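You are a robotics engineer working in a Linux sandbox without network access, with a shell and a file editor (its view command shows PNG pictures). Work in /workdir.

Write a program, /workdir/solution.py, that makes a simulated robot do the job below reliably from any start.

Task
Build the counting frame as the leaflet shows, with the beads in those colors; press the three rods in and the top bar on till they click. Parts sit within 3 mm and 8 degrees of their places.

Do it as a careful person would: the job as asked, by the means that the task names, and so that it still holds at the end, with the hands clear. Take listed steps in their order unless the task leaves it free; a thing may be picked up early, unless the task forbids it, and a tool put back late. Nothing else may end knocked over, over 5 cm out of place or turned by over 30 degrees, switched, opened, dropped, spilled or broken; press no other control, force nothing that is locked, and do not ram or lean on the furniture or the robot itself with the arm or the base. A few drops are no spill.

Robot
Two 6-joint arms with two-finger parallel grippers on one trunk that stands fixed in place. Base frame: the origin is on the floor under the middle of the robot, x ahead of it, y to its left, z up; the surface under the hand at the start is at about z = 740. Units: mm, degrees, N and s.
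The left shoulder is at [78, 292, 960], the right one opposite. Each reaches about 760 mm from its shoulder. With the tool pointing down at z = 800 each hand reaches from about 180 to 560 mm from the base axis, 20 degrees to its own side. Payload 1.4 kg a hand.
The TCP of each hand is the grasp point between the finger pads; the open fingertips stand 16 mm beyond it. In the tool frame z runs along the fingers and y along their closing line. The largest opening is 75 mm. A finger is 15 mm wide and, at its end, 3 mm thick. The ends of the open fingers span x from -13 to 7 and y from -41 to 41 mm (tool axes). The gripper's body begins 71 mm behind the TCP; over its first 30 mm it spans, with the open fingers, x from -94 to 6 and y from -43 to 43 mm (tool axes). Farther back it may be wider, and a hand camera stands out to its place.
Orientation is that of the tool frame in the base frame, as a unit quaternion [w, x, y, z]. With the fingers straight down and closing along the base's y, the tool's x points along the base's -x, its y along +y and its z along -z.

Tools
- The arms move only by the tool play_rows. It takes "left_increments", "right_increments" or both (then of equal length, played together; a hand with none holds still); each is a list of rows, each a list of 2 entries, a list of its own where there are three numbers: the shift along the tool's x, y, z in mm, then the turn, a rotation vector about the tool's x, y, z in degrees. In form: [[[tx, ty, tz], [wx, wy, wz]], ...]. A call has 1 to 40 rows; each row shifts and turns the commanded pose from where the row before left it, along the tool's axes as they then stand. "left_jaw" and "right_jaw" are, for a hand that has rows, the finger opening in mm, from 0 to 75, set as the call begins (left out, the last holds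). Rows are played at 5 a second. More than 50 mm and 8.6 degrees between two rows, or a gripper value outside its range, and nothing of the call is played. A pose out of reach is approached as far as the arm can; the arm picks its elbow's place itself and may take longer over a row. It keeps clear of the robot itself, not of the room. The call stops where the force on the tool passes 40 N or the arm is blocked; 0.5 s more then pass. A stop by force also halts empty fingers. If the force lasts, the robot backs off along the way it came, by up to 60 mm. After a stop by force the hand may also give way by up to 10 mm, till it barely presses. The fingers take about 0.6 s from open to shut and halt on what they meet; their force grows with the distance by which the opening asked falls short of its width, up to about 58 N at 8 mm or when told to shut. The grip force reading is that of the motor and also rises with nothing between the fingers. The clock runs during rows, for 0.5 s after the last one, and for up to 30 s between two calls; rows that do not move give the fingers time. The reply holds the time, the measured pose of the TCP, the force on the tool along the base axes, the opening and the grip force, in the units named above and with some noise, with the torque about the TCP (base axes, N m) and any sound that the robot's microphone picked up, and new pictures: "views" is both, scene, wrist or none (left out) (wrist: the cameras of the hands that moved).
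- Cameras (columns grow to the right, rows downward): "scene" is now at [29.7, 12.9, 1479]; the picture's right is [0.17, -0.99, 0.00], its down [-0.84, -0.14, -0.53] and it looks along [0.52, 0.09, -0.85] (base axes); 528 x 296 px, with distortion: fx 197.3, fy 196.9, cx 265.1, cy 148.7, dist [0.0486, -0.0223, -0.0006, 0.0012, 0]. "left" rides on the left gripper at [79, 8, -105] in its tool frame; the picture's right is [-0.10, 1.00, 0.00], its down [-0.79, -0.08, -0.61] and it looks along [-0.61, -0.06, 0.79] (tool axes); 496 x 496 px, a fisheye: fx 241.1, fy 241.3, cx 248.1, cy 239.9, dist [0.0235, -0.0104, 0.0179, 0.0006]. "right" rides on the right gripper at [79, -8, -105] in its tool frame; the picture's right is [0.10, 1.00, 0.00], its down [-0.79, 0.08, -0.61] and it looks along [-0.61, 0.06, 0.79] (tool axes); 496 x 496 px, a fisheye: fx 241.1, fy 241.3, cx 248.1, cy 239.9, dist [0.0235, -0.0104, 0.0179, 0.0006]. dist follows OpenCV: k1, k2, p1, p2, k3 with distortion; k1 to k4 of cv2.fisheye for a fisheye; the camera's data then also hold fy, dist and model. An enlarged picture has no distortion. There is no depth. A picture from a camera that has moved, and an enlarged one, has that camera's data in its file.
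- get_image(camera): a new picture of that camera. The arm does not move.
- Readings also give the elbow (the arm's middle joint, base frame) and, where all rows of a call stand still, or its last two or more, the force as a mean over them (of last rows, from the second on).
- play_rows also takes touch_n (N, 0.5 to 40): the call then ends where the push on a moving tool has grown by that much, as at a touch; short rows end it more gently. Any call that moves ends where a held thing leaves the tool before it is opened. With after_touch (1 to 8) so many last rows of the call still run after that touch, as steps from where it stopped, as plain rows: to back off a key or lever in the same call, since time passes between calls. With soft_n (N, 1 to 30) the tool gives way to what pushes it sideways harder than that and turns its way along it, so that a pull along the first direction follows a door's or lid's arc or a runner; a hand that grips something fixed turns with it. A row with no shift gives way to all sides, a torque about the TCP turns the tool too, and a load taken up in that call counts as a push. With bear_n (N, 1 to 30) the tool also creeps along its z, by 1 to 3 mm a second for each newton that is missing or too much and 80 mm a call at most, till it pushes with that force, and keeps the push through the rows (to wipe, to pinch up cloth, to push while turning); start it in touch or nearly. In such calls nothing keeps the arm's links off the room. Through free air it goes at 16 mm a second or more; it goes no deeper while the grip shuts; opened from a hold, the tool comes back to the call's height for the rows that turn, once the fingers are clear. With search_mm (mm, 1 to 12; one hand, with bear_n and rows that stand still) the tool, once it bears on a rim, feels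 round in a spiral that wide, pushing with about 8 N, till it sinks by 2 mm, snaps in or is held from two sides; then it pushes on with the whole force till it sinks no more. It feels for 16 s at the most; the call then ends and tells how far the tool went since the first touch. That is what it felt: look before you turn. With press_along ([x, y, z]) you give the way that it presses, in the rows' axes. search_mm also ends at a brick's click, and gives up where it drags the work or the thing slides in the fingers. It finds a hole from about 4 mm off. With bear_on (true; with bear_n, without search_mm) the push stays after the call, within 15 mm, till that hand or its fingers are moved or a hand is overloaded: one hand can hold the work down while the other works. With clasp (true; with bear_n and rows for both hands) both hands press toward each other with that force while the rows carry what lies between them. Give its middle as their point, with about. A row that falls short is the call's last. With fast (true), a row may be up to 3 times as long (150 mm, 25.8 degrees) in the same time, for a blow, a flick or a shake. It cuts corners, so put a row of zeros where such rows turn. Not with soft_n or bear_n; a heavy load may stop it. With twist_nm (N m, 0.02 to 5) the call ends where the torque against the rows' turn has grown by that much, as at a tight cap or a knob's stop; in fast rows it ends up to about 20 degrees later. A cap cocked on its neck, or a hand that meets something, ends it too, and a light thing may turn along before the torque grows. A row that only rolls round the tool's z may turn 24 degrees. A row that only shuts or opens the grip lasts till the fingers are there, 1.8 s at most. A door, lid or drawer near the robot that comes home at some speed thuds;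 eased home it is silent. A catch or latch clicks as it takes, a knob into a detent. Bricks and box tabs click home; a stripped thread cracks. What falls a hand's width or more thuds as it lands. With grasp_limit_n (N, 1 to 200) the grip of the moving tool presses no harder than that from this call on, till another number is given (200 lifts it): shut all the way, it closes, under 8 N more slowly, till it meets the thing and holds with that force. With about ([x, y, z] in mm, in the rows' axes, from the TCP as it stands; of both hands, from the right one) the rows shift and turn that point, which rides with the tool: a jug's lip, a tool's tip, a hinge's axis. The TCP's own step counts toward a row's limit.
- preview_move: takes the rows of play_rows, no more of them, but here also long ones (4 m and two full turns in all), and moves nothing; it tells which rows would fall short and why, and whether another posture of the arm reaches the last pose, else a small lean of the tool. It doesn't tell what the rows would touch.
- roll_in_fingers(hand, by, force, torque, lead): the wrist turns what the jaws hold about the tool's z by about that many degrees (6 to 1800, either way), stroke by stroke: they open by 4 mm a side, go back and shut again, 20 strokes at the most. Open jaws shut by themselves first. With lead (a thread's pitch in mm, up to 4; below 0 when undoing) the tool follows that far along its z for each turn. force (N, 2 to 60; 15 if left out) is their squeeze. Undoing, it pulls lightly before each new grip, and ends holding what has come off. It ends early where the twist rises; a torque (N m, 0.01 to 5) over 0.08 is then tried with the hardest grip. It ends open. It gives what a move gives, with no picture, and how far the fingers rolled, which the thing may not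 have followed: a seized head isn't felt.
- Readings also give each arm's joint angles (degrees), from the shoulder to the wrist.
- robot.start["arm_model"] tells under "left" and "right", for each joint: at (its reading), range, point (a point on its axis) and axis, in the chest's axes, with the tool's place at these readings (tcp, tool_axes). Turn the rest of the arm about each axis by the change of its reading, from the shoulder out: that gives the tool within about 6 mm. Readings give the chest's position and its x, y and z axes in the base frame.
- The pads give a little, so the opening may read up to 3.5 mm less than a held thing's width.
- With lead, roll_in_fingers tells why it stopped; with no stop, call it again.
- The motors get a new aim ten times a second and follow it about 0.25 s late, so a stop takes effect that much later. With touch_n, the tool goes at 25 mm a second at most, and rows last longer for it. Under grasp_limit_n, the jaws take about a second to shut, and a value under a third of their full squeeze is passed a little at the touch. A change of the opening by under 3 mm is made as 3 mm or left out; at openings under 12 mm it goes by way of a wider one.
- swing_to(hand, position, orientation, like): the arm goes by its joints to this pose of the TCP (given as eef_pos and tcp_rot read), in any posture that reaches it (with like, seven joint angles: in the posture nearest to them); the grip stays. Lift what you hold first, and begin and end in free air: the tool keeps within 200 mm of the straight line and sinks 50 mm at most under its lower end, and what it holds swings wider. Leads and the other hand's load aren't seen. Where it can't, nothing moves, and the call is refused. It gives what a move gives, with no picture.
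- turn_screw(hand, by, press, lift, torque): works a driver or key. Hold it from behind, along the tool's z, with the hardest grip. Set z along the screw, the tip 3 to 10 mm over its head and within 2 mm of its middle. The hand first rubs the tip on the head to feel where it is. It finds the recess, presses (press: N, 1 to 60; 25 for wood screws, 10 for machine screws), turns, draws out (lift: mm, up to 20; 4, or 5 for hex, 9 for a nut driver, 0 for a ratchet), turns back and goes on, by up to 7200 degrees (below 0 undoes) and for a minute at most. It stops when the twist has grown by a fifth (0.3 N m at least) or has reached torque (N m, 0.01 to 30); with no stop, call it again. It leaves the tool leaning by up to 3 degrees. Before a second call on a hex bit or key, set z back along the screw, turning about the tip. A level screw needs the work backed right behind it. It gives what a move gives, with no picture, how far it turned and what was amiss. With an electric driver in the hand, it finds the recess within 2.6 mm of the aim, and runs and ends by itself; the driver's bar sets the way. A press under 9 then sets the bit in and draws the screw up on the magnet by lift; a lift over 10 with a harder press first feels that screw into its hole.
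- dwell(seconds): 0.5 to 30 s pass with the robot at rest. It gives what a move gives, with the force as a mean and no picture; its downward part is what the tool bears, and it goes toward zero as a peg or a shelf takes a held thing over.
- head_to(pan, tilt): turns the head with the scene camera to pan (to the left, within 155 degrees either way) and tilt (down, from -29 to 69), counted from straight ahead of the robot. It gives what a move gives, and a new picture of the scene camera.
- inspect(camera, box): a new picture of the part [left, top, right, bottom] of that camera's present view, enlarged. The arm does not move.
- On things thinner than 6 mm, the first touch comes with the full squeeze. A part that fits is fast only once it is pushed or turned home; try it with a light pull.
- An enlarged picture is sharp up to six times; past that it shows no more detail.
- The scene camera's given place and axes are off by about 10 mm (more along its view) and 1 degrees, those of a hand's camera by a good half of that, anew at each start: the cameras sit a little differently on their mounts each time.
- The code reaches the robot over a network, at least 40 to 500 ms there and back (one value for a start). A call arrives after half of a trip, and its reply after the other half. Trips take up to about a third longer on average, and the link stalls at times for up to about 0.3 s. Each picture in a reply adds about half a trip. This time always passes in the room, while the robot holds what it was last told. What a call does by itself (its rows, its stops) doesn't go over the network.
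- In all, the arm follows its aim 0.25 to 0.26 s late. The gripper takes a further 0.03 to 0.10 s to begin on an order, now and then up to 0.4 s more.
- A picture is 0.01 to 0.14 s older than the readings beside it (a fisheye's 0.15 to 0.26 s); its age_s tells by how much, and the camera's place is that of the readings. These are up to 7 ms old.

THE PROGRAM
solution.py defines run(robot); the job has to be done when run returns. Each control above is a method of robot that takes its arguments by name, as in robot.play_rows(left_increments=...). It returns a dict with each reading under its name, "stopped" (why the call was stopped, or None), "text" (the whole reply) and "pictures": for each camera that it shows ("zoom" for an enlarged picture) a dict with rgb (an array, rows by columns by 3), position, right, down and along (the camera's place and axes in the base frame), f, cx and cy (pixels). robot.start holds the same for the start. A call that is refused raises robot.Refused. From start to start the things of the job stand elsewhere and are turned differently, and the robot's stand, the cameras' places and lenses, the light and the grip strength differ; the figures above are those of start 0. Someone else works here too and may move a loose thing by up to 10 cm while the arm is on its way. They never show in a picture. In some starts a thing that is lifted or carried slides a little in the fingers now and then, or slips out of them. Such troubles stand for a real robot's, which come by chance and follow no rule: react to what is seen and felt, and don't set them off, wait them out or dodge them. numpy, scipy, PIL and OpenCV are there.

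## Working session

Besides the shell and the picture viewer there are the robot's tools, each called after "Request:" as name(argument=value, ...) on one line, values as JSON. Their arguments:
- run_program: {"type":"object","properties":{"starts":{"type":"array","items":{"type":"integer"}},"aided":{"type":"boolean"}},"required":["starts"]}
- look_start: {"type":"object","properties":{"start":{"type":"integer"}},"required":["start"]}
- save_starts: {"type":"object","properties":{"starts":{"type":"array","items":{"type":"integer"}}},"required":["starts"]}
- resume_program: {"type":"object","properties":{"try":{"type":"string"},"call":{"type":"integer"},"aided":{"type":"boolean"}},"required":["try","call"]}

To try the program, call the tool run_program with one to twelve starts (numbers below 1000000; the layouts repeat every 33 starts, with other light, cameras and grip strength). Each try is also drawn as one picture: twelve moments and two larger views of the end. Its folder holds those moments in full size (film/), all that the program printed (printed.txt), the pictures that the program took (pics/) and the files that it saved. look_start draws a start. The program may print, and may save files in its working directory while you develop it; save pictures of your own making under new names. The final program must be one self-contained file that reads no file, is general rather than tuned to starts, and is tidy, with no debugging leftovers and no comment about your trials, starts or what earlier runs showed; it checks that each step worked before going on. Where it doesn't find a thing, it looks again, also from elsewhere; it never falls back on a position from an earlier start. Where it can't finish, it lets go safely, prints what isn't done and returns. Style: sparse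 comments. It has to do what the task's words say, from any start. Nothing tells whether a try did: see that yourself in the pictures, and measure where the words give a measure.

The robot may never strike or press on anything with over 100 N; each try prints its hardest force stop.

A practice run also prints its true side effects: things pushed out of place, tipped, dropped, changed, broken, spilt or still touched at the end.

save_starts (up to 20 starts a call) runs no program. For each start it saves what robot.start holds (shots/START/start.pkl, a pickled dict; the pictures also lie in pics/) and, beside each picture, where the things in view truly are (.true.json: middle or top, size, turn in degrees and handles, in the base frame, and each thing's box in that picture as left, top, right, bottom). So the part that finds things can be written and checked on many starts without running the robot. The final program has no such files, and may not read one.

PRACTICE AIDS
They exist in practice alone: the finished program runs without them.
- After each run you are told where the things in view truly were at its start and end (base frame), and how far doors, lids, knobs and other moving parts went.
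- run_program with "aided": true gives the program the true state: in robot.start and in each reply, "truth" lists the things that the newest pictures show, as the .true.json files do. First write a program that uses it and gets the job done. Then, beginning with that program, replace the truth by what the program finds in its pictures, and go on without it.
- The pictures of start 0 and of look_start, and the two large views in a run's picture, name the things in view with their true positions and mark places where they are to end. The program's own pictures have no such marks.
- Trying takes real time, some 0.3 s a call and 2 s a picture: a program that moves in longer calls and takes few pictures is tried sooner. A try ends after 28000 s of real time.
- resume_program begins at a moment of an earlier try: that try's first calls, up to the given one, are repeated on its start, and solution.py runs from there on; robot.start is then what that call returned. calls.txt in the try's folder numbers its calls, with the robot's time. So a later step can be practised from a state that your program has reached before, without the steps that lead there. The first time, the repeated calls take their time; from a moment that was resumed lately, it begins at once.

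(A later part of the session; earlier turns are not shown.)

Request:
run_program(starts=[20,21,22,23,24,25,26,27,28,29,30,31])

```text
start 20: the program ran to its end; ended at 1056 s after 495 calls; force stops 0; side effects: none; picture: runs/029_start20/film.png
truly, at the start (base frame, mm): counting frame foot middle [507.0, -69.0, 816.0], turned -84.0 degrees; red bead middle [655.0, 184.0, 748.0], turned -100.0 degrees; red bead middle [453.0, 120.0, 748.0], turned 125.0 degrees; red bead middle [617.0, -83.0, 748.0], turned -14.0 degrees; red bead middle [468.0, 188.0, 748.0], turned 116.0 degrees; blue bead middle [317.0, 73.0, 748.0], turned 114.0 degrees; blue bead middle [295.0, -197.0, 748.0], turned -12.0 degrees; blue bead middle [324.0, 8.0, 748.0], turned 160.0 degrees; blue bead middle [307.0, -112.0, 748.0], turned 72.0 degrees; green bead middle [515.0, -274.0, 748.0], turned 155.0 degrees; green bead middle [450.0, -216.0, 748.0], turned -92.0 degrees; green bead middle [592.0, 73.0, 748.0], turned -106.0 degrees; green bead middle [301.0, 167.0, 748.0], turned 71.0 degrees; yellow bead middle [449.0, -342.0, 748.0], turned -155.0 degrees; yellow bead middle [609.0, 7.0, 748.0], turned 97.0 degrees; yellow bead middle [399.0, 250.0, 748.0], turned -105.0 degrees
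truly, at the end (base frame, mm): counting frame foot middle [506.0, -69.0, 816.0], turned -84.0 degrees; red bead middle [501.0, -28.0, 804.0], turned -169.0 degrees; red bead middle [502.0, -27.0, 772.0], turned 65.0 degrees; red bead middle [502.0, -28.0, 820.0], turned -4.0 degrees; red bead middle [501.0, -28.0, 788.0], turned 52.0 degrees; blue bead middle [506.0, -69.0, 772.0], turned 143.0 degrees; blue bead middle [506.0, -69.0, 820.0], turned -11.0 degrees; blue bead middle [506.0, -70.0, 788.0], turned -179.0 degrees; blue bead middle [506.0, -69.0, 804.0], turned 105.0 degrees; green bead middle [510.0, -111.0, 772.0], turned -112.0 degrees; green bead middle [511.0, -111.0, 804.0], turned 21.0 degrees; green bead middle [511.0, -111.0, 820.0], turned -144.0 degrees; green bead middle [511.0, -111.0, 788.0], turned 102.0 degrees; yellow bead middle [501.0, -28.0, 860.0], turned -104.0 degrees; yellow bead middle [511.0, -111.0, 860.0], turned 97.0 degrees; yellow bead middle [506.0, -70.0, 860.0], turned 180.0 degrees
|0 s1.8:1:1 k12 pin0.0,-0.0 F18 |1 s2.7:1:3 k11 pin-0.3,-1.3 F10 |2 s1.8:1:1 k12 pin0.2,-0.6 F18 |3 |4 retry red p41 
  !! #157 p41 the red part is not where it was !! found red [554. 204. 748.] 0 |5 |6 d4 |7 |8 |9 |10 |11 |12 |13 |14 |15 |16 |17 |18 |19 n n n n F14 The counting frame is built.

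start 21: the program ran to its end; ended at 975 s after 513 calls; force stops 0; side effects: none; picture: runs/029_start21/film.png
truly, at the start (base frame, mm): counting frame foot middle [561.0, -62.0, 816.0], turned -94.0 degrees; red bead middle [561.0, 157.0, 748.0], turned -58.0 degrees; red bead middle [453.0, 106.0, 748.0], turned 40.0 degrees; red bead middle [350.0, -143.0, 748.0], turned 3.0 degrees; red bead middle [374.0, -204.0, 748.0], turned 75.0 degrees; blue bead middle [402.0, 200.0, 748.0], turned -68.0 degrees; blue bead middle [681.0, -150.0, 748.0], turned -48.0 degrees; blue bead middle [644.0, 184.0, 748.0], turned 52.0 degrees; blue bead middle [346.0, -11.0, 748.0], turned 155.0 degrees; green bead middle [686.0, -24.0, 748.0], turned 87.0 degrees; green bead middle [688.0, -261.0, 748.0], turned 150.0 degrees; green bead middle [562.0, -242.0, 748.0], turned 106.0 degrees; green bead middle [353.0, 77.0, 748.0], turned -83.0 degrees; yellow bead middle [484.0, -278.0, 748.0], turned -114.0 degrees; yellow bead middle [363.0, 256.0, 748.0], turned -86.0 degrees; yellow bead middle [490.0, 165.0, 748.0], turned 6.0 degrees
truly, at the end (base frame, mm): counting frame foot middle [561.0, -62.0, 816.0], turned -95.0 degrees; red bead middle [565.0, -20.0, 820.0], turned -48.0 degrees; red bead middle [564.0, -21.0, 788.0], turned 25.0 degrees; red bead middle [564.0, -21.0, 772.0], turned 64.0 degrees; red bead middle [565.0, -20.0, 804.0], turned 137.0 degrees; blue bead middle [561.0, -62.0, 788.0], turned -133.0 degrees; blue bead middle [560.0, -62.0, 820.0], turned -78.0 degrees; blue bead middle [561.0, -62.0, 804.0], turned 73.0 degrees; blue bead middle [561.0, -63.0, 772.0], turned 104.0 degrees; green bead middle [557.0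, -105.0, 804.0], turned 133.0 degrees; green bead middle [558.0, -104.0, 820.0], turned 133.0 degrees; green bead middle [558.0, -104.0, 772.0], turned -172.0 degrees; green bead middle [557.0, -105.0, 788.0], turned -51.0 degrees; yellow bead middle [564.0, -21.0, 860.0], turned -73.0 degrees; yellow bead middle [558.0, -104.0, 860.0], turned -74.0 degrees; yellow bead middle [561.0, -62.0, 860.0], turned 5.0 degrees
2/4 behind green [686. -24.] rake green [686. -24.] [-10. -17.] room-1 found green [678. -36. 748.] 0 room-3 behind green [678. -36.] R42c27 room-2 lay [470.  20.] |0 s3.5:2:2 k11 pin-0.0,0.0 F14 |1 room-0 s2.3:1:3 k11 pin-0.4,-0.8 F10 |2 s1.8:1:0 k11 pin-0.1,-0.5 F18 |3 d3 d3 |4 |5 |6 |7 |8 |9 |10 |11 |12 |13 |14 |15 |16 |17 |18 |19 n n n n F18 The counting frame is built.

start 22: the program ran to its end; ended at 927 s after 495 calls; force stops 0; side effects: none; picture: runs/029_start22/film.png
truly, at the start (base frame, mm): counting frame foot middle [496.0, -112.0, 816.0], turned -93.0 degrees; red bead middle [553.0, 187.0, 748.0], turned 2.0 degrees; red bead middle [604.0, -142.0, 748.0], turned 15.0 degrees; red bead middle [359.0, -309.0, 748.0], turned 175.0 degrees; red bead middle [359.0, 18.0, 748.0], turned 89.0 degrees; blue bead middle [614.0, 96.0, 748.0], turned -140.0 degrees; blue bead middle [316.0, -249.0, 748.0], turned 174.0 degrees; blue bead middle [367.0, 165.0, 748.0], turned 35.0 degrees; blue bead middle [510.0, 56.0, 748.0], turned 16.0 degrees; green bead middle [470.0, 130.0, 748.0], turned -54.0 degrees; green bead middle [438.0, -348.0, 748.0], turned 100.0 degrees; green bead middle [483.0, -274.0, 748.0], turned 129.0 degrees; green bead middle [591.0, -62.0, 748.0], turned 150.0 degrees; yellow bead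 middle [644.0, -258.0, 748.0], turned -180.0 degrees; yellow bead middle [333.0, 93.0, 748.0], turned -155.0 degrees; yellow bead middle [302.0, 241.0, 748.0], turned 152.0 degrees
truly, at the end (base frame, mm): counting frame foot middle [496.0, -112.0, 816.0], turned -93.0 degrees; red bead middle [498.0, -70.0, 820.0], turned 85.0 degrees; red bead middle [499.0, -70.0, 804.0], turned 36.0 degrees; red bead middle [498.0, -69.0, 788.0], turned -95.0 degrees; red bead middle [498.0, -70.0, 772.0], turned 121.0 degrees; blue bead middle [496.0, -112.0, 820.0], turned -109.0 degrees; blue bead middle [496.0, -112.0, 772.0], turned -138.0 degrees; blue bead middle [496.0, -112.0, 788.0], turned 59.0 degrees; blue bead middle [496.0, -112.0, 804.0], turned 86.0 degrees; green bead middle [494.0, -154.0, 804.0], turned -13.0 degrees; green bead middle [494.0, -154.0, 788.0], turned -169.0 degrees; green bead middle [493.0, -153.0, 772.0], turned -164.0 degrees; green bead middle [494.0, -154.0, 820.0], turned 162.0 degrees; yellow bead middle [494.0, -154.0, 860.0], turned -136.0 degrees; yellow bead middle [498.0, -70.0, 860.0], turned -166.0 degrees; yellow bead middle [496.0, -112.0, 860.0], turned 129.0 degrees
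1/5 |0 s1.8:1:2 k12 pin0.3,-0.0 F14 |1 s2.7:1:2 k12 pin-0.2,-1.0 F10 seat 0.63/63 [-0. -0.] |2 s1.8:0:0 k11 pin0.0,1.4 F14 |3 |4 |5 |6 retry red p51 d17 
  !! #194 p52 the fingers missed the red part !! found red [507. 164. 748.] 0 |7 |8 |9 |10 retry blue p84 d13 bl42 retry foot p87 d16 retry blue p89 bl45 d5 bl47 d3 n |11 retry foot p96 d11 |12 |13 |14 |15 |16 |17 |18 |19 F14 The counting frame is built.

start 23: the program ran to its end; ended at 1021 s after 477 calls; force stops 0; side effects: none; picture: runs/029_start23/film.png
truly, at the start (base frame, mm): counting frame foot middle [499.0, -126.0, 816.0], turned -92.0 degrees; red bead middle [339.0, 86.0, 748.0], turned -161.0 degrees; red bead middle [442.0, 62.0, 748.0], turned -46.0 degrees; red bead middle [384.0, -327.0, 748.0], turned -138.0 degrees; red bead middle [308.0, 13.0, 748.0], turned -22.0 degrees; blue bead middle [282.0, 107.0, 748.0], turned -2.0 degrees; blue bead middle [455.0, -345.0, 748.0], turned 139.0 degrees; blue bead middle [582.0, -49.0, 748.0], turned -82.0 degrees; blue bead middle [250.0, -45.0, 748.0], turned -4.0 degrees; green bead middle [252.0, -294.0, 748.0], turned -53.0 degrees; green bead middle [367.0, -396.0, 748.0], turned 162.0 degrees; green bead middle [590.0, -183.0, 748.0], turned 132.0 degrees; green bead middle [247.0, -225.0, 748.0], turned 14.0 degrees; yellow bead middle [587.0, -258.0, 748.0], turned 52.0 degrees; yellow bead middle [568.0, 65.0, 748.0], turned 121.0 degrees; yellow bead middle [273.0, 174.0, 748.0], turned -108.0 degrees
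truly, at the end (base frame, mm): counting frame foot middle [498.0, -126.0, 816.0], turned -92.0 degrees; red bead middle [500.0, -84.0, 820.0], turned -159.0 degrees; red bead middle [500.0, -84.0, 804.0], turned -11.0 degrees; red bead middle [500.0, -84.0, 788.0], turned -43.0 degrees; red bead middle [499.0, -84.0, 772.0], turned 2.0 degrees; blue bead middle [498.0, -126.0, 788.0], turned 13.0 degrees; blue bead middle [498.0, -127.0, 772.0], turned -142.0 degrees; blue bead middle [498.0, -126.0, 804.0], turned -85.0 degrees; blue bead middle [498.0, -126.0, 820.0], turned -12.0 degrees; green bead middle [496.0, -168.0, 804.0], turned -138.0 degrees; green bead middle [496.0, -168.0, 772.0], turned -95.0 degrees; green bead middle [497.0, -168.0, 788.0], turned -174.0 degrees; green bead middle [496.0, -168.0, 820.0], turned -132.0 degrees; yellow bead middle [498.0, -126.0, 860.0], turned 105.0 degrees; yellow bead middle [496.0, -168.0, 860.0], turned 83.0 degrees; yellow bead middle [500.0, -84.0, 860.0], turned -124.0 degrees
missing ['blue'] search 489 218 search 581 -44 behind blue [581. -50.] R34c5 lay [382.  28.] |0 s1.8:1:3 k11 pin0.8,-1.3 F14 |1 s1.8:1:2 k12 pin-0.2,-1.2 F10 |2 s1.8:-0:1 k12 pin0.1,-0.7 F10 |3 |4 |5 |6 |7 |8 
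  !! #240 p64 the fingers missed the blue part !! found blue [260.  10. 748.] 0 |9 |10 |11 |12 |13 |14 |15 |16 |17 |18 d4 |19 F14 The counting frame is built.

start 24: the program ran to its end; ended at 999 s after 472 calls; force stops 0; side effects: none; picture: runs/029_start24/film.png
truly, at the start (base frame, mm): counting frame foot middle [463.0, 2.0, 816.0], turned -84.0 degrees; red bead middle [580.0, 168.0, 748.0], turned 106.0 degrees; red bead middle [507.0, 289.0, 748.0], turned -120.0 degrees; red bead middle [404.0, -196.0, 748.0], turned 174.0 degrees; red bead middle [462.0, 161.0, 748.0], turned 32.0 degrees; blue bead middle [241.0, 299.0, 748.0], turned 121.0 degrees; blue bead middle [315.0, -172.0, 748.0], turned 146.0 degrees; blue bead middle [303.0, 319.0, 748.0], turned 94.0 degrees; blue bead middle [383.0, 230.0, 748.0], turned -152.0 degrees; green bead middle [251.0, 110.0, 748.0], turned 94.0 degrees; green bead middle [289.0, -103.0, 748.0], turned 38.0 degrees; green bead middle [593.0, -111.0, 748.0], turned -98.0 degrees; green bead middle [367.0, -100.0, 748.0], turned 144.0 degrees; yellow bead middle [610.0, -254.0, 748.0], turned -5.0 degrees; yellow bead middle [249.0, 180.0, 748.0], turned -154.0 degrees; yellow bead middle [402.0, 155.0, 748.0], turned 170.0 degrees
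truly, at the end (base frame, mm): counting frame foot middle [463.0, 2.0, 816.0], turned -85.0 degrees; red bead middle [459.0, 44.0, 804.0], turned 26.0 degrees; red bead middle [459.0, 44.0, 772.0], turned 158.0 degrees; red bead middle [459.0, 44.0, 820.0], turned -126.0 degrees; red bead middle [459.0, 44.0, 788.0], turned -36.0 degrees; blue bead middle [463.0, 2.0, 820.0], turned 42.0 degrees; blue bead middle [463.0, 2.0, 788.0], turned 124.0 degrees; blue bead middle [463.0, 2.0, 804.0], turned 102.0 degrees; blue bead middle [464.0, 3.0, 772.0], turned 160.0 degrees; green bead middle [467.0, -40.0, 772.0], turned 128.0 degrees; green bead middle [468.0, -39.0, 804.0], turned 56.0 degrees; green bead middle [467.0, -40.0, 820.0], turned -21.0 degrees; green bead middle [468.0, -39.0, 788.0], turned -129.0 degrees; yellow bead middle [463.0, 2.0, 860.0], turned 46.0 degrees; yellow bead middle [459.0, 44.0, 860.0], turned -174.0 degrees; yellow bead middle [467.0, -39.0, 860.0], turned 140.0 degrees
|0 s1.8:1:1 k12 pin0.1,-0.0 F18 |1 s1.8:0:1 k13 pin-0.4,-0.6 F14 |2 s1.8:1:-1 k12 pin0.2,1.3 F14 |3 |4 |5 |6 |7 |8 |9 |10 |11 |12 |13 |14 retry green p93 found green [ 572. -184.  748.] 0 
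  !! #339 p93 the green part is not where it was !! |15 |16 |17 m [ 3. -0.  0.] |18 |19 d3 n n F14 The counting frame is built.

start 25: the program ran to its end; ended at 906 s after 464 calls; force stops 0; side effects: none; picture: runs/029_start25/film.png
truly, at the start (base frame, mm): counting frame foot middle [521.0, -56.0, 816.0], turned -104.0 degrees; red bead middle [401.0, 94.0, 748.0], turned 104.0 degrees; red bead middle [640.0, 106.0, 748.0], turned 79.0 degrees; red bead middle [350.0, -310.0, 748.0], turned 10.0 degrees; red bead middle [336.0, 299.0, 748.0], turned 94.0 degrees; blue bead middle [349.0, 240.0, 748.0], turned 98.0 degrees; blue bead middle [433.0, -209.0, 748.0], turned 158.0 degrees; blue bead middle [348.0, 153.0, 748.0], turned 103.0 degrees; blue bead middle [501.0, 167.0, 748.0], turned 152.0 degrees; green bead middle [637.0, -113.0, 748.0], turned 61.0 degrees; green bead middle [341.0, -230.0, 748.0], turned 64.0 degrees; green bead middle [303.0, -16.0, 748.0], turned 22.0 degrees; green bead middle [641.0, -15.0, 748.0], turned 125.0 degrees; yellow bead middle [435.0, -274.0, 748.0], turned 18.0 degrees; yellow bead middle [449.0, 239.0, 748.0], turned 22.0 degrees; yellow bead middle [460.0, 93.0, 748.0], turned 112.0 degrees
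truly, at the end (base frame, mm): counting frame foot middle [521.0, -56.0, 816.0], turned -104.0 degrees; red bead middle [531.0, -15.0, 772.0], turned 146.0 degrees; red bead middle [531.0, -15.0, 804.0], turned 87.0 degrees; red bead middle [531.0, -15.0, 788.0], turned -2.0 degrees; red bead middle [531.0, -15.0, 820.0], turned 73.0 degrees; blue bead middle [520.0, -56.0, 804.0], turned 108.0 degrees; blue bead middle [521.0, -55.0, 788.0], turned -140.0 degrees; blue bead middle [520.0, -55.0, 772.0], turned 110.0 degrees; blue bead middle [521.0, -56.0, 820.0], turned 152.0 degrees; green bead middle [511.0, -97.0, 804.0], turned 109.0 degrees; green bead middle [510.0, -97.0, 788.0], turned 93.0 degrees; green bead middle [511.0, -96.0, 772.0], turned 52.0 degrees; green bead middle [511.0, -97.0, 820.0], turned 141.0 degrees; yellow bead middle [531.0, -15.0, 860.0], turned 49.0 degrees; yellow bead middle [511.0, -97.0, 860.0], turned -25.0 degrees; yellow bead middle [521.0, -56.0, 860.0], turned 103.0 degrees
|0 s1.8:1:3 k12 pin-0.2,-0.5 F18 |1 s1.8:1:2 k11 pin0.5,-0.8 F14 |2 s1.8:0:2 k12 pin0.1,-0.5 F14 |3 |4 |5 |6 |7 |8 |9 |10 |11 |12 |13 |14 |15 |16 |17 |18 |19 F14 The counting frame is built.

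start 26: the program ran to its end; ended at 1209 s after 491 calls; force stops 0; side effects: none; picture: runs/029_start26/film.png
truly, at the start (base frame, mm): counting frame foot middle [562.0, -22.0, 816.0], turned 165.0 degrees; red bead middle [550.0, 113.0, 748.0], turned -178.0 degrees; red bead middle [581.0, 177.0, 748.0], turned -47.0 degrees; red bead middle [506.0, -263.0, 748.0], turned 13.0 degrees; red bead middle [303.0, -29.0, 748.0], turned 96.0 degrees; blue bead middle [678.0, 290.0, 748.0], turned -77.0 degrees; blue bead middle [436.0, -260.0, 748.0], turned 174.0 degrees; blue bead middle [609.0, 118.0, 748.0], turned 7.0 degrees; blue bead middle [312.0, 268.0, 748.0], turned -142.0 degrees; green bead middle [399.0, -204.0, 748.0], turned -86.0 degrees; green bead middle [291.0, -161.0, 748.0], turned 98.0 degrees; green bead middle [641.0, -239.0, 748.0], turned -124.0 degrees; green bead middle [508.0, -138.0, 748.0], turned -121.0 degrees; yellow bead middle [338.0, -244.0, 748.0], turned -133.0 degrees; yellow bead middle [465.0, 216.0, 748.0], turned 86.0 degrees; yellow bead middle [428.0, 138.0, 748.0], turned 176.0 degrees
truly, at the end (base frame, mm): counting frame foot middle [562.0, -22.0, 816.0], turned 166.0 degrees; red bead middle [603.0, -33.0, 788.0], turned -137.0 degrees; red bead middle [603.0, -33.0, 820.0], turned -37.0 degrees; red bead middle [603.0, -33.0, 772.0], turned 62.0 degrees; red bead middle [603.0, -33.0, 804.0], turned 118.0 degrees; blue bead middle [678.0, 290.0, 748.0], turned -77.0 degrees; blue bead middle [436.0, -260.0, 748.0], turned 174.0 degrees; blue bead middle [609.0, 118.0, 748.0], turned 7.0 degrees; blue bead middle [312.0, 268.0, 748.0], turned -142.0 degrees; green bead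 middle [399.0, -204.0, 748.0], turned -86.0 degrees; green bead middle [291.0, -161.0, 748.0], turned 98.0 degrees; green bead middle [641.0, -239.0, 748.0], turned -124.0 degrees; green bead middle [508.0, -138.0, 748.0], turned -121.0 degrees; yellow bead middle [338.0, -244.0, 748.0], turned -133.0 degrees; yellow bead middle [465.0, 216.0, 748.0], turned 86.0 degrees; yellow bead middle [428.0, 138.0, 748.0], turned 176.0 degrees
|0 s1.8:2:3 k12 pin-0.6,0.7 F18 |1 s3.5:2:3 k9 pin-0.2,-0.1 F10 |2 s2.3:1:3 k11 pin-0.3,0.5 F10 |3 |4 |5 stuck7 
  !! #207 p48 the red part is not in its place !! missing ['red'] stuck6 stuck7 stuck7 
  !! #261 p64 the red part is not in its place !! missing ['red', 'red'] search 602 -33 search 602 -33 search 640 -80 search 640 100 search 640 -260 search 640 280 search 480 -80 search 480 100 search 480 -260 search 480 280 search 320 -80 search 320 100 search 320 -260 search 320 280 
  !! #307 p85 a red part can't be found !! missing ['red', 'red'] search 602 -33 search 602 -33 search 640 -80 search 640 100 search 640 -260 search 640 280 search 480 -80 search 480 100 search 480 -260 search 480 280 search 320 -80 search 320 100 search 320 -260 search 320 280 
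  !! #353 p106 a red part can't be found !! missing ['red', 'red'] search 602 -33 search 602 -33 search 640 -80 search 640 100 search 640 -260 search 640 280 search 480 -80 search 480 100 search 480 -260 search 480 280 search 320 -80 search 320 100 search 320 -260 search 320 280 
  !! #399 p127 a red part can't be found !! missing ['red', 'red'] search 602 -33 search 602 -33 search 640 -80 search 640 100 search 640 -260 search 640 280 search 480 -80 search 480 100 search 480 -260 search 480 280 search 320 -80 search 320 100 search 320 -260 search 320 280 
  !! #445 p148 a red part can't be found !! missing ['red', 'red'] search 602 -33 search 602 -33 search 640 -80 search 640 100 search 640 -260 search 640 280 search 480 -80 search 480 100 search 480 -260 search 480 280 search 320 -80 search 320 100 search 320 -260 search 320 280 
  !! #491 p169 a red part can't be found !! Not finished, as a red part can't be found. Still to be fitted: red, red, blue, blue, blue, blue, green, green, green, green, beam, yellow, yellow, yellow, bar

start 27: the program ran to its end; ended at 1094 s after 446 calls; force stops 0; side effects: none; picture: runs/029_start27/film.png
truly, at the start (base frame, mm): counting frame foot middle [552.0, 32.0, 816.0], turned 166.0 degrees; red bead middle [295.0, 89.0, 748.0], turned 43.0 degrees; red bead middle [296.0, 286.0, 748.0], turned -121.0 degrees; red bead middle [420.0, -237.0, 748.0], turned 165.0 degrees; red bead middle [395.0, 245.0, 748.0], turned -173.0 degrees; blue bead middle [534.0, 135.0, 748.0], turned 100.0 degrees; blue bead middle [363.0, -223.0, 748.0], turned 103.0 degrees; blue bead middle [302.0, 221.0, 748.0], turned 76.0 degrees; blue bead middle [641.0, 188.0, 748.0], turned 123.0 degrees; green bead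 middle [300.0, -187.0, 748.0], turned 61.0 degrees; green bead middle [297.0, -269.0, 748.0], turned -19.0 degrees; green bead middle [546.0, -344.0, 748.0], turned 124.0 degrees; green bead middle [288.0, -8.0, 748.0], turned -135.0 degrees; yellow bead middle [493.0, -277.0, 748.0], turned 137.0 degrees; yellow bead middle [287.0, -88.0, 748.0], turned 64.0 degrees; yellow bead middle [377.0, 168.0, 748.0], turned -174.0 degrees
truly, at the end (base frame, mm): counting frame foot middle [553.0, 31.0, 816.0], turned 166.0 degrees; red bead middle [593.0, 20.0, 788.0], turned 42.0 degrees; red bead middle [594.0, 21.0, 772.0], turned -131.0 degrees; red bead middle [594.0, 21.0, 820.0], turned 177.0 degrees; red bead middle [593.0, 20.0, 804.0], turned 125.0 degrees; blue bead middle [534.0, 135.0, 748.0], turned 100.0 degrees; blue bead middle [363.0, -223.0, 748.0], turned 103.0 degrees; blue bead middle [302.0, 221.0, 748.0], turned 76.0 degrees; blue bead middle [641.0, 188.0, 748.0], turned 123.0 degrees; green bead middle [300.0, -187.0, 748.0], turned 61.0 degrees; green bead middle [297.0, -269.0, 748.0], turned -19.0 degrees; green bead middle [546.0, -344.0, 748.0], turned 124.0 degrees; green bead middle [288.0, -8.0, 748.0], turned -135.0 degrees; yellow bead middle [493.0, -277.0, 748.0], turned 137.0 degrees; yellow bead middle [287.0, -88.0, 748.0], turned 64.0 degrees; yellow bead middle [377.0, 168.0, 748.0], turned -174.0 degrees
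|0 s1.8:2:2 k12 pin0.6,0.9 F18 |1 s1.8:1:1 k12 pin0.4,0.8 F10 |2 s1.8:0:2 k13 pin0.4,0.6 F14 |3 |4 |5 
  !! #177 p46 the red part is not in its place !! missing ['red'] 
  !! #211 p59 the red part is not in its place !! missing ['red', 'red'] search 592 21 search 592 21 search 640 -80 search 640 100 search 640 -260 search 640 280 search 480 -80 search 480 100 search 480 -260 search 480 280 search 320 -80 search 320 100 search 320 -260 search 320 280 
  !! #258 p80 a red part can't be found !! missing ['red', 'red'] search 592 21 search 592 21 search 640 -80 search 640 100 search 640 -260 search 640 280 search 480 -80 search 480 100 search 480 -260 search 480 280 search 320 -80 search 320 100 search 320 -260 search 320 280 
  !! #305 p101 a red part can't be found !! missing ['red', 'red'] search 592 21 search 592 21 search 640 -80 search 640 100 search 640 -260 search 640 280 search 480 -80 search 480 100 search 480 -260 search 480 280 search 320 -80 search 320 100 search 320 -260 search 320 280 
  !! #352 p122 a red part can't be found !! missing ['red', 'red'] search 592 21 search 592 21 search 640 -80 search 640 100 search 640 -260 search 640 280 search 480 -80 search 480 100 search 480 -260 search 480 280 search 320 -80 search 320 100 search 320 -260 search 320 280 
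  !! #399 p143 a red part can't be found !! missing ['red', 'red'] search 592 21 search 592 21 search 640 -80 search 640 100 search 640 -260 search 640 280 search 480 -80 search 480 100 search 480 -260 search 480 280 search 320 -80 search 320 100 search 320 -260 search 320 280 
  !! #446 p164 a red part can't be found !! Not finished, as a red part can't be found. Still to be fitted: red, red, blue, blue, blue, blue, green, green, green, green, beam, yellow, yellow, yellow, bar

start 28: the program ran to its end; ended at 845 s after 455 calls; force stops 0; side effects: none; picture: runs/029_start28/film.png
truly, at the start (base frame, mm): counting frame foot middle [473.0, -41.0, 816.0], turned -97.0 degrees; red bead middle [349.0, 184.0, 748.0], turned -102.0 degrees; red bead middle [501.0, 179.0, 748.0], turned 122.0 degrees; red bead middle [377.0, -260.0, 748.0], turned -95.0 degrees; red bead middle [297.0, 273.0, 748.0], turned -48.0 degrees; blue bead middle [423.0, 130.0, 748.0], turned 97.0 degrees; blue bead middle [318.0, -267.0, 748.0], turned 171.0 degrees; blue bead middle [250.0, 153.0, 748.0], turned 102.0 degrees; blue bead middle [573.0, -9.0, 748.0], turned -159.0 degrees; green bead middle [445.0, -292.0, 748.0], turned -112.0 degrees; green bead middle [300.0, -324.0, 748.0], turned -68.0 degrees; green bead middle [273.0, -201.0, 748.0], turned 35.0 degrees; green bead middle [222.0, -45.0, 748.0], turned -77.0 degrees; yellow bead middle [611.0, -293.0, 748.0], turned -179.0 degrees; yellow bead middle [228.0, 52.0, 748.0], turned 29.0 degrees; yellow bead middle [334.0, 81.0, 748.0], turned 64.0 degrees
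truly, at the end (base frame, mm): counting frame foot middle [473.0, -42.0, 816.0], turned -97.0 degrees; red bead middle [478.0, 0.0, 804.0], turned -104.0 degrees; red bead middle [478.0, 0.0, 788.0], turned 39.0 degrees; red bead middle [478.0, 0.0, 772.0], turned -30.0 degrees; red bead middle [478.0, 0.0, 820.0], turned -50.0 degrees; blue bead middle [472.0, -42.0, 788.0], turned 127.0 degrees; blue bead middle [473.0, -43.0, 804.0], turned 147.0 degrees; blue bead middle [473.0, -42.0, 772.0], turned 99.0 degrees; blue bead middle [473.0, -42.0, 820.0], turned 121.0 degrees; green bead middle [469.0, -84.0, 772.0], turned -34.0 degrees; green bead middle [468.0, -84.0, 788.0], turned 50.0 degrees; green bead middle [468.0, -83.0, 804.0], turned 63.0 degrees; green bead middle [468.0, -83.0, 820.0], turned 141.0 degrees; yellow bead middle [474.0, -42.0, 860.0], turned -139.0 degrees; yellow bead middle [468.0, -83.0, 860.0], turned 86.0 degrees; yellow bead middle [478.0, 0.0, 860.0], turned 53.0 degrees
|0 s2.7:2:3 k11 pin-0.3,-0.2 F14 |1 s1.8:2:2 k11 pin0.2,0.4 F10 |2 s1.8:1:3 k11 pin0.4,-0.4 F18 |3 |4 |5 |6 |7 |8 |9 |10 |11 |12 |13 |14 |15 |16 |17 |18 |19 F14 The counting frame is built.

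start 29: the program ran to its end; ended at 934 s after 524 calls; force stops 0; side effects: none; picture: runs/029_start29/film.png
truly, at the start (base frame, mm): counting frame foot middle [585.0, 124.0, 816.0], turned -89.0 degrees; red bead middle [276.0, 60.0, 748.0], turned -68.0 degrees; red bead middle [478.0, 111.0, 748.0], turned 154.0 degrees; red bead middle [660.0, -308.0, 748.0], turned -74.0 degrees; red bead middle [402.0, -177.0, 748.0], turned -108.0 degrees; blue bead middle [489.0, 190.0, 748.0], turned -16.0 degrees; blue bead middle [392.0, -289.0, 748.0], turned 20.0 degrees; blue bead middle [537.0, -33.0, 748.0], turned -77.0 degrees; blue bead middle [360.0, 192.0, 748.0], turned 126.0 degrees; green bead middle [531.0, -107.0, 748.0], turned 104.0 degrees; green bead middle [451.0, -83.0, 748.0], turned -165.0 degrees; green bead middle [321.0, -225.0, 748.0], turned 149.0 degrees; green bead middle [609.0, -55.0, 748.0], turned -116.0 degrees; yellow bead middle [290.0, -13.0, 748.0], turned -112.0 degrees; yellow bead middle [351.0, 298.0, 748.0], turned 178.0 degrees; yellow bead middle [282.0, 203.0, 748.0], turned -71.0 degrees
truly, at the end (base frame, mm): counting frame foot middle [561.0, 136.0, 816.0], turned -85.0 degrees; red bead middle [557.0, 178.0, 804.0], turned -70.0 degrees; red bead middle [558.0, 178.0, 788.0], turned -179.0 degrees; red bead middle [558.0, 178.0, 820.0], turned -17.0 degrees; red bead middle [557.0, 178.0, 772.0], turned -58.0 degrees; blue bead middle [561.0, 136.0, 788.0], turned -12.0 degrees; blue bead middle [561.0, 136.0, 820.0], turned 80.0 degrees; blue bead middle [561.0, 136.0, 772.0], turned -42.0 degrees; blue bead middle [561.0, 136.0, 804.0], turned 147.0 degrees; green bead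 middle [565.0, 94.0, 804.0], turned 140.0 degrees; green bead middle [565.0, 95.0, 788.0], turned -174.0 degrees; green bead middle [565.0, 94.0, 772.0], turned -150.0 degrees; green bead middle [565.0, 94.0, 820.0], turned -107.0 degrees; yellow bead middle [558.0, 178.0, 860.0], turned -103.0 degrees; yellow bead middle [561.0, 136.0, 860.0], turned 178.0 degrees; yellow bead middle [564.0, 95.0, 860.0], turned 179.0 degrees
haul -42 [-30.  11.] [567. 137.] -79 d3 [ 1. -2.  1.] [561. 137.] -85 |0 s2.7:2:-0 k12 pin0.2,-0.2 F10 |1 s1.8:1:2 k12 pin0.4,-0.3 F14 |2 s1.8:0:3 k11 pin-0.4,1.0 F10 |3 |4 |5 |6 lay [286.  84.] |7 |8 |9 |10 |11 |12 |13 |14 |15 |16 m [ 3. -3.  0.] d5 |17 |18 |19 F14 The counting frame is built.

start 30: the program ran to its end; ended at 936 s after 484 calls; force stops 0; side effects: none; picture: runs/029_start30/film.png
truly, at the start (base frame, mm): counting frame foot middle [499.0, 0.0, 816.0], turned -90.0 degrees; red bead middle [451.0, 285.0, 748.0], turned -119.0 degrees; red bead middle [502.0, 172.0, 748.0], turned -36.0 degrees; red bead middle [618.0, 19.0, 748.0], turned -32.0 degrees; red bead middle [346.0, 210.0, 748.0], turned 117.0 degrees; blue bead middle [293.0, 75.0, 748.0], turned 75.0 degrees; blue bead middle [445.0, -209.0, 748.0], turned -2.0 degrees; blue bead middle [609.0, 115.0, 748.0], turned 82.0 degrees; blue bead middle [562.0, 264.0, 748.0], turned 32.0 degrees; green bead middle [367.0, -162.0, 748.0], turned -23.0 degrees; green bead middle [364.0, -250.0, 748.0], turned -141.0 degrees; green bead middle [293.0, 0.0, 748.0], turned -164.0 degrees; green bead middle [633.0, -50.0, 748.0], turned 55.0 degrees; yellow bead middle [427.0, -267.0, 748.0], turned -21.0 degrees; yellow bead middle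 [347.0, 142.0, 748.0], turned 160.0 degrees; yellow bead middle [336.0, 354.0, 748.0], turned 164.0 degrees
truly, at the end (base frame, mm): counting frame foot middle [499.0, 0.0, 816.0], turned -90.0 degrees; red bead middle [499.0, 42.0, 772.0], turned 150.0 degrees; red bead middle [499.0, 42.0, 788.0], turned -94.0 degrees; red bead middle [499.0, 42.0, 820.0], turned -65.0 degrees; red bead middle [499.0, 42.0, 804.0], turned 71.0 degrees; blue bead middle [499.0, 0.0, 804.0], turned 110.0 degrees; blue bead middle [499.0, -1.0, 820.0], turned 43.0 degrees; blue bead middle [498.0, 0.0, 788.0], turned 15.0 degrees; blue bead middle [499.0, 0.0, 772.0], turned -53.0 degrees; green bead middle [500.0, -42.0, 788.0], turned 42.0 degrees; green bead middle [500.0, -42.0, 804.0], turned -96.0 degrees; green bead middle [499.0, -42.0, 772.0], turned -129.0 degrees; green bead middle [499.0, -42.0, 820.0], turned 109.0 degrees; yellow bead middle [499.0, 0.0, 860.0], turned 25.0 degrees; yellow bead middle [499.0, 42.0, 860.0], turned 136.0 degrees; yellow bead middle [499.0, -42.0, 860.0], turned 40.0 degrees
|0 s2.3:2:3 k10 pin-0.3,-0.1 F10 |1 s1.8:1:2 k11 pin-0.6,-1.3 F10 |2 s1.8:0:1 k12 pin-0.3,-0.1 F14 |3 |4 
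  !! #155 p41 the fingers missed the red part !! found red [580. 215. 748.] 0 |5 |6 |7 |8 |9 |10 |11 |12 |13 |14 retry green p104 |15 stuck19 |16 |17 |18 |19 n F10 The counting frame is built.

start 31: the program ran to its end; ended at 909 s after 476 calls; force stops 0; side effects: none; picture: runs/029_start31/film.png
truly, at the start (base frame, mm): counting frame foot middle [494.0, -144.0, 816.0], turned -88.0 degrees; red bead middle [392.0, 61.0, 748.0], turned -42.0 degrees; red bead middle [483.0, 38.0, 748.0], turned -37.0 degrees; red bead middle [391.0, -433.0, 748.0], turned -155.0 degrees; red bead middle [311.0, -114.0, 748.0], turned -59.0 degrees; blue bead middle [614.0, -21.0, 748.0], turned 120.0 degrees; blue bead middle [308.0, -358.0, 748.0], turned -177.0 degrees; blue bead middle [505.0, 128.0, 748.0], turned -76.0 degrees; blue bead middle [422.0, 124.0, 748.0], turned -17.0 degrees; green bead middle [436.0, -373.0, 748.0], turned -162.0 degrees; green bead middle [298.0, -191.0, 748.0], turned -54.0 degrees; green bead middle [448.0, -294.0, 748.0], turned 106.0 degrees; green bead middle [330.0, 58.0, 748.0], turned 75.0 degrees; yellow bead middle [606.0, -138.0, 748.0], turned 84.0 degrees; yellow bead middle [256.0, 74.0, 748.0], turned 50.0 degrees; yellow bead middle [307.0, 208.0, 748.0], turned -149.0 degrees
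truly, at the end (base frame, mm): counting frame foot middle [493.0, -144.0, 816.0], turned -87.0 degrees; red bead middle [491.0, -103.0, 788.0], turned 9.0 degrees; red bead middle [491.0, -102.0, 820.0], turned 27.0 degrees; red bead middle [491.0, -103.0, 772.0], turned -37.0 degrees; red bead middle [492.0, -103.0, 804.0], turned -2.0 degrees; blue bead middle [493.0, -144.0, 820.0], turned 124.0 degrees; blue bead middle [493.0, -144.0, 772.0], turned -50.0 degrees; blue bead middle [493.0, -144.0, 804.0], turned -126.0 degrees; blue bead middle [493.0, -145.0, 788.0], turned 25.0 degrees; green bead middle [495.0, -186.0, 788.0], turned -63.0 degrees; green bead middle [495.0, -187.0, 804.0], turned 4.0 degrees; green bead middle [496.0, -187.0, 820.0], turned -169.0 degrees; green bead middle [495.0, -187.0, 772.0], turned 112.0 degrees; yellow bead middle [495.0, -187.0, 860.0], turned 92.0 degrees; yellow bead middle [492.0, -103.0, 860.0], turned 36.0 degrees; yellow bead middle [494.0, -144.0, 860.0], turned -162.0 degrees
|0 s1.8:1:0 k12 pin0.1,0.2 F14 |1 m [-3. -0. -1.] s1.8:1:3 k11 pin-0.3,-1.3 F18 |2 s1.8:1:-1 k11 pin0.2,0.5 F22 |3 |4 m [2. 2. 1.] |5 |6 m [-2. -4. -2.] |7 |8 |9 |10 |11 |12 |13 |14 |15 |16 fo51 d3 |17 |18 |19 F10 The counting frame is built.
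```

View /workdir/runs/029_start26/film.png

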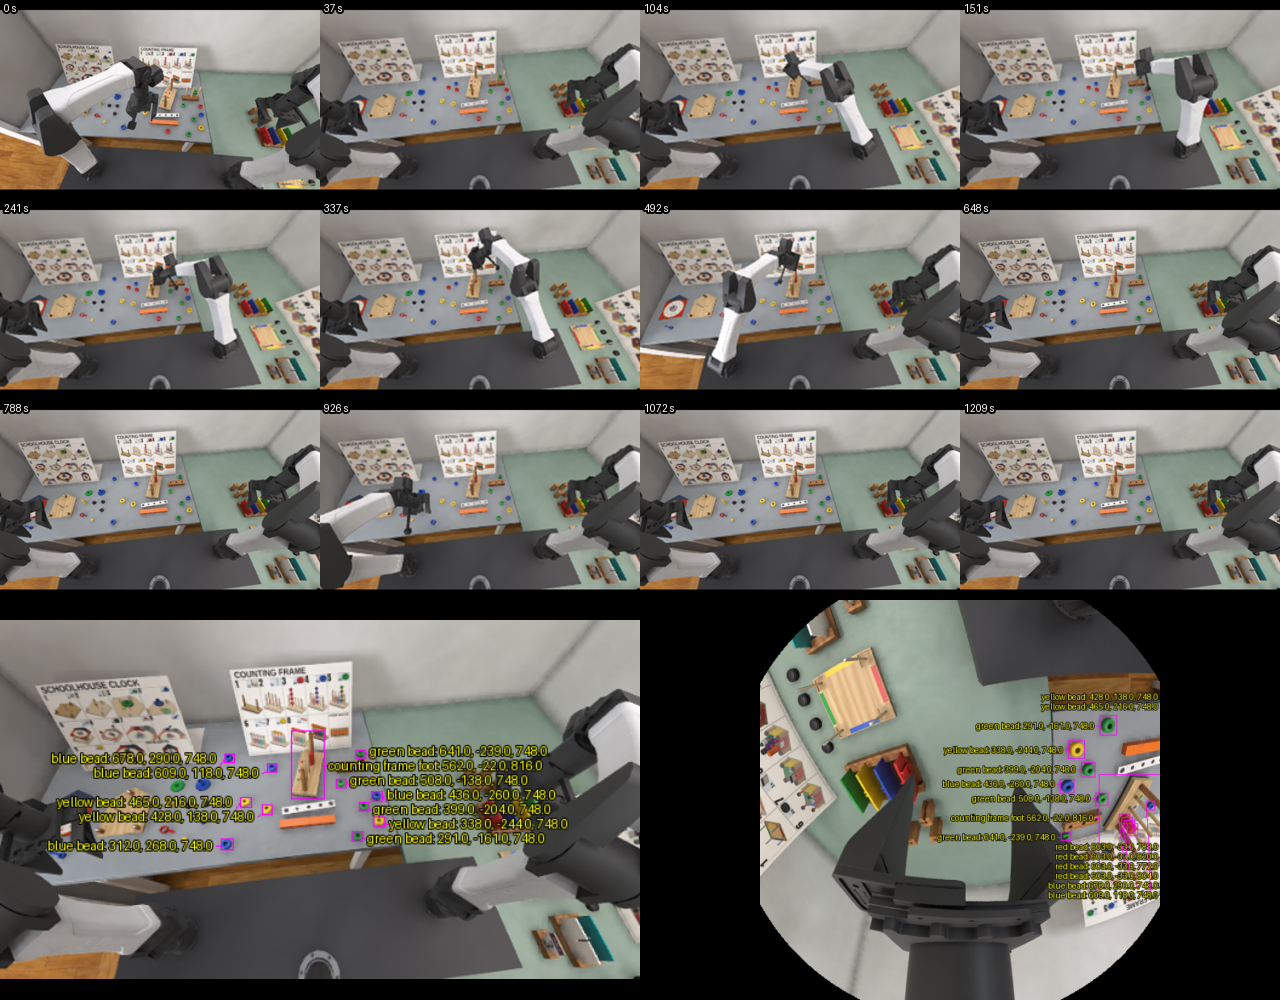

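```bash
cd /workdir; (time python rep.py runs/029_start26 >/dev/null) 2>&1 | grep real & (python rep.py runs/029_start22 | tail -3); wait; cat v2.py
```

```text
real	1m36.432s
1/5 |0 s1.8:1:2 k12 pin0.3,-0.0 F14 |1 s2.7:1:2 k12 pin-0.2,-1.0 F10 seat 0.63/63 [-0. -0.] |2 s1.8:0:0 k11 pin0.0,1.4 F14 |3 |4 |5 |6 retry red p51 d17 
  !! #194 p52 the fingers missed the red part !! found red [507. 164. 748.] 0 |7 |8 |9 |10 retry blue p84 d13 bl42 retry foot p87 d16 retry blue p89 bl45 d5 bl47 d3 n |11 retry foot p96 d11 |12 |13 |14 |15 |16 |17 |18 |19 F14 The counting frame is built.

# v2.py sc run:n ... : overlay after a look (zoom only with z)
exec(open('off.py').read())
ims=[];sc=float(sys.argv[1])
for a in sys.argv[2:]:
    run,n=a.split(':')[:2];job,(args,kw)=state('runs/'+run,int(n)-1);arm=args[0]
    try: job.look(*args,**kw)
    except Trouble as e: print(e)
    for pic in job.pics[a.endswith('z'):]: ims.append(overlay(job,arm,pic,set(list(args[1:])),sc*496/pic.size[0]))
    print(a,job.robot.n,arm.name,[t.kind for t in args[1:]],arm.q,arm.pose[:3,3])
sheet(ims,2)
```

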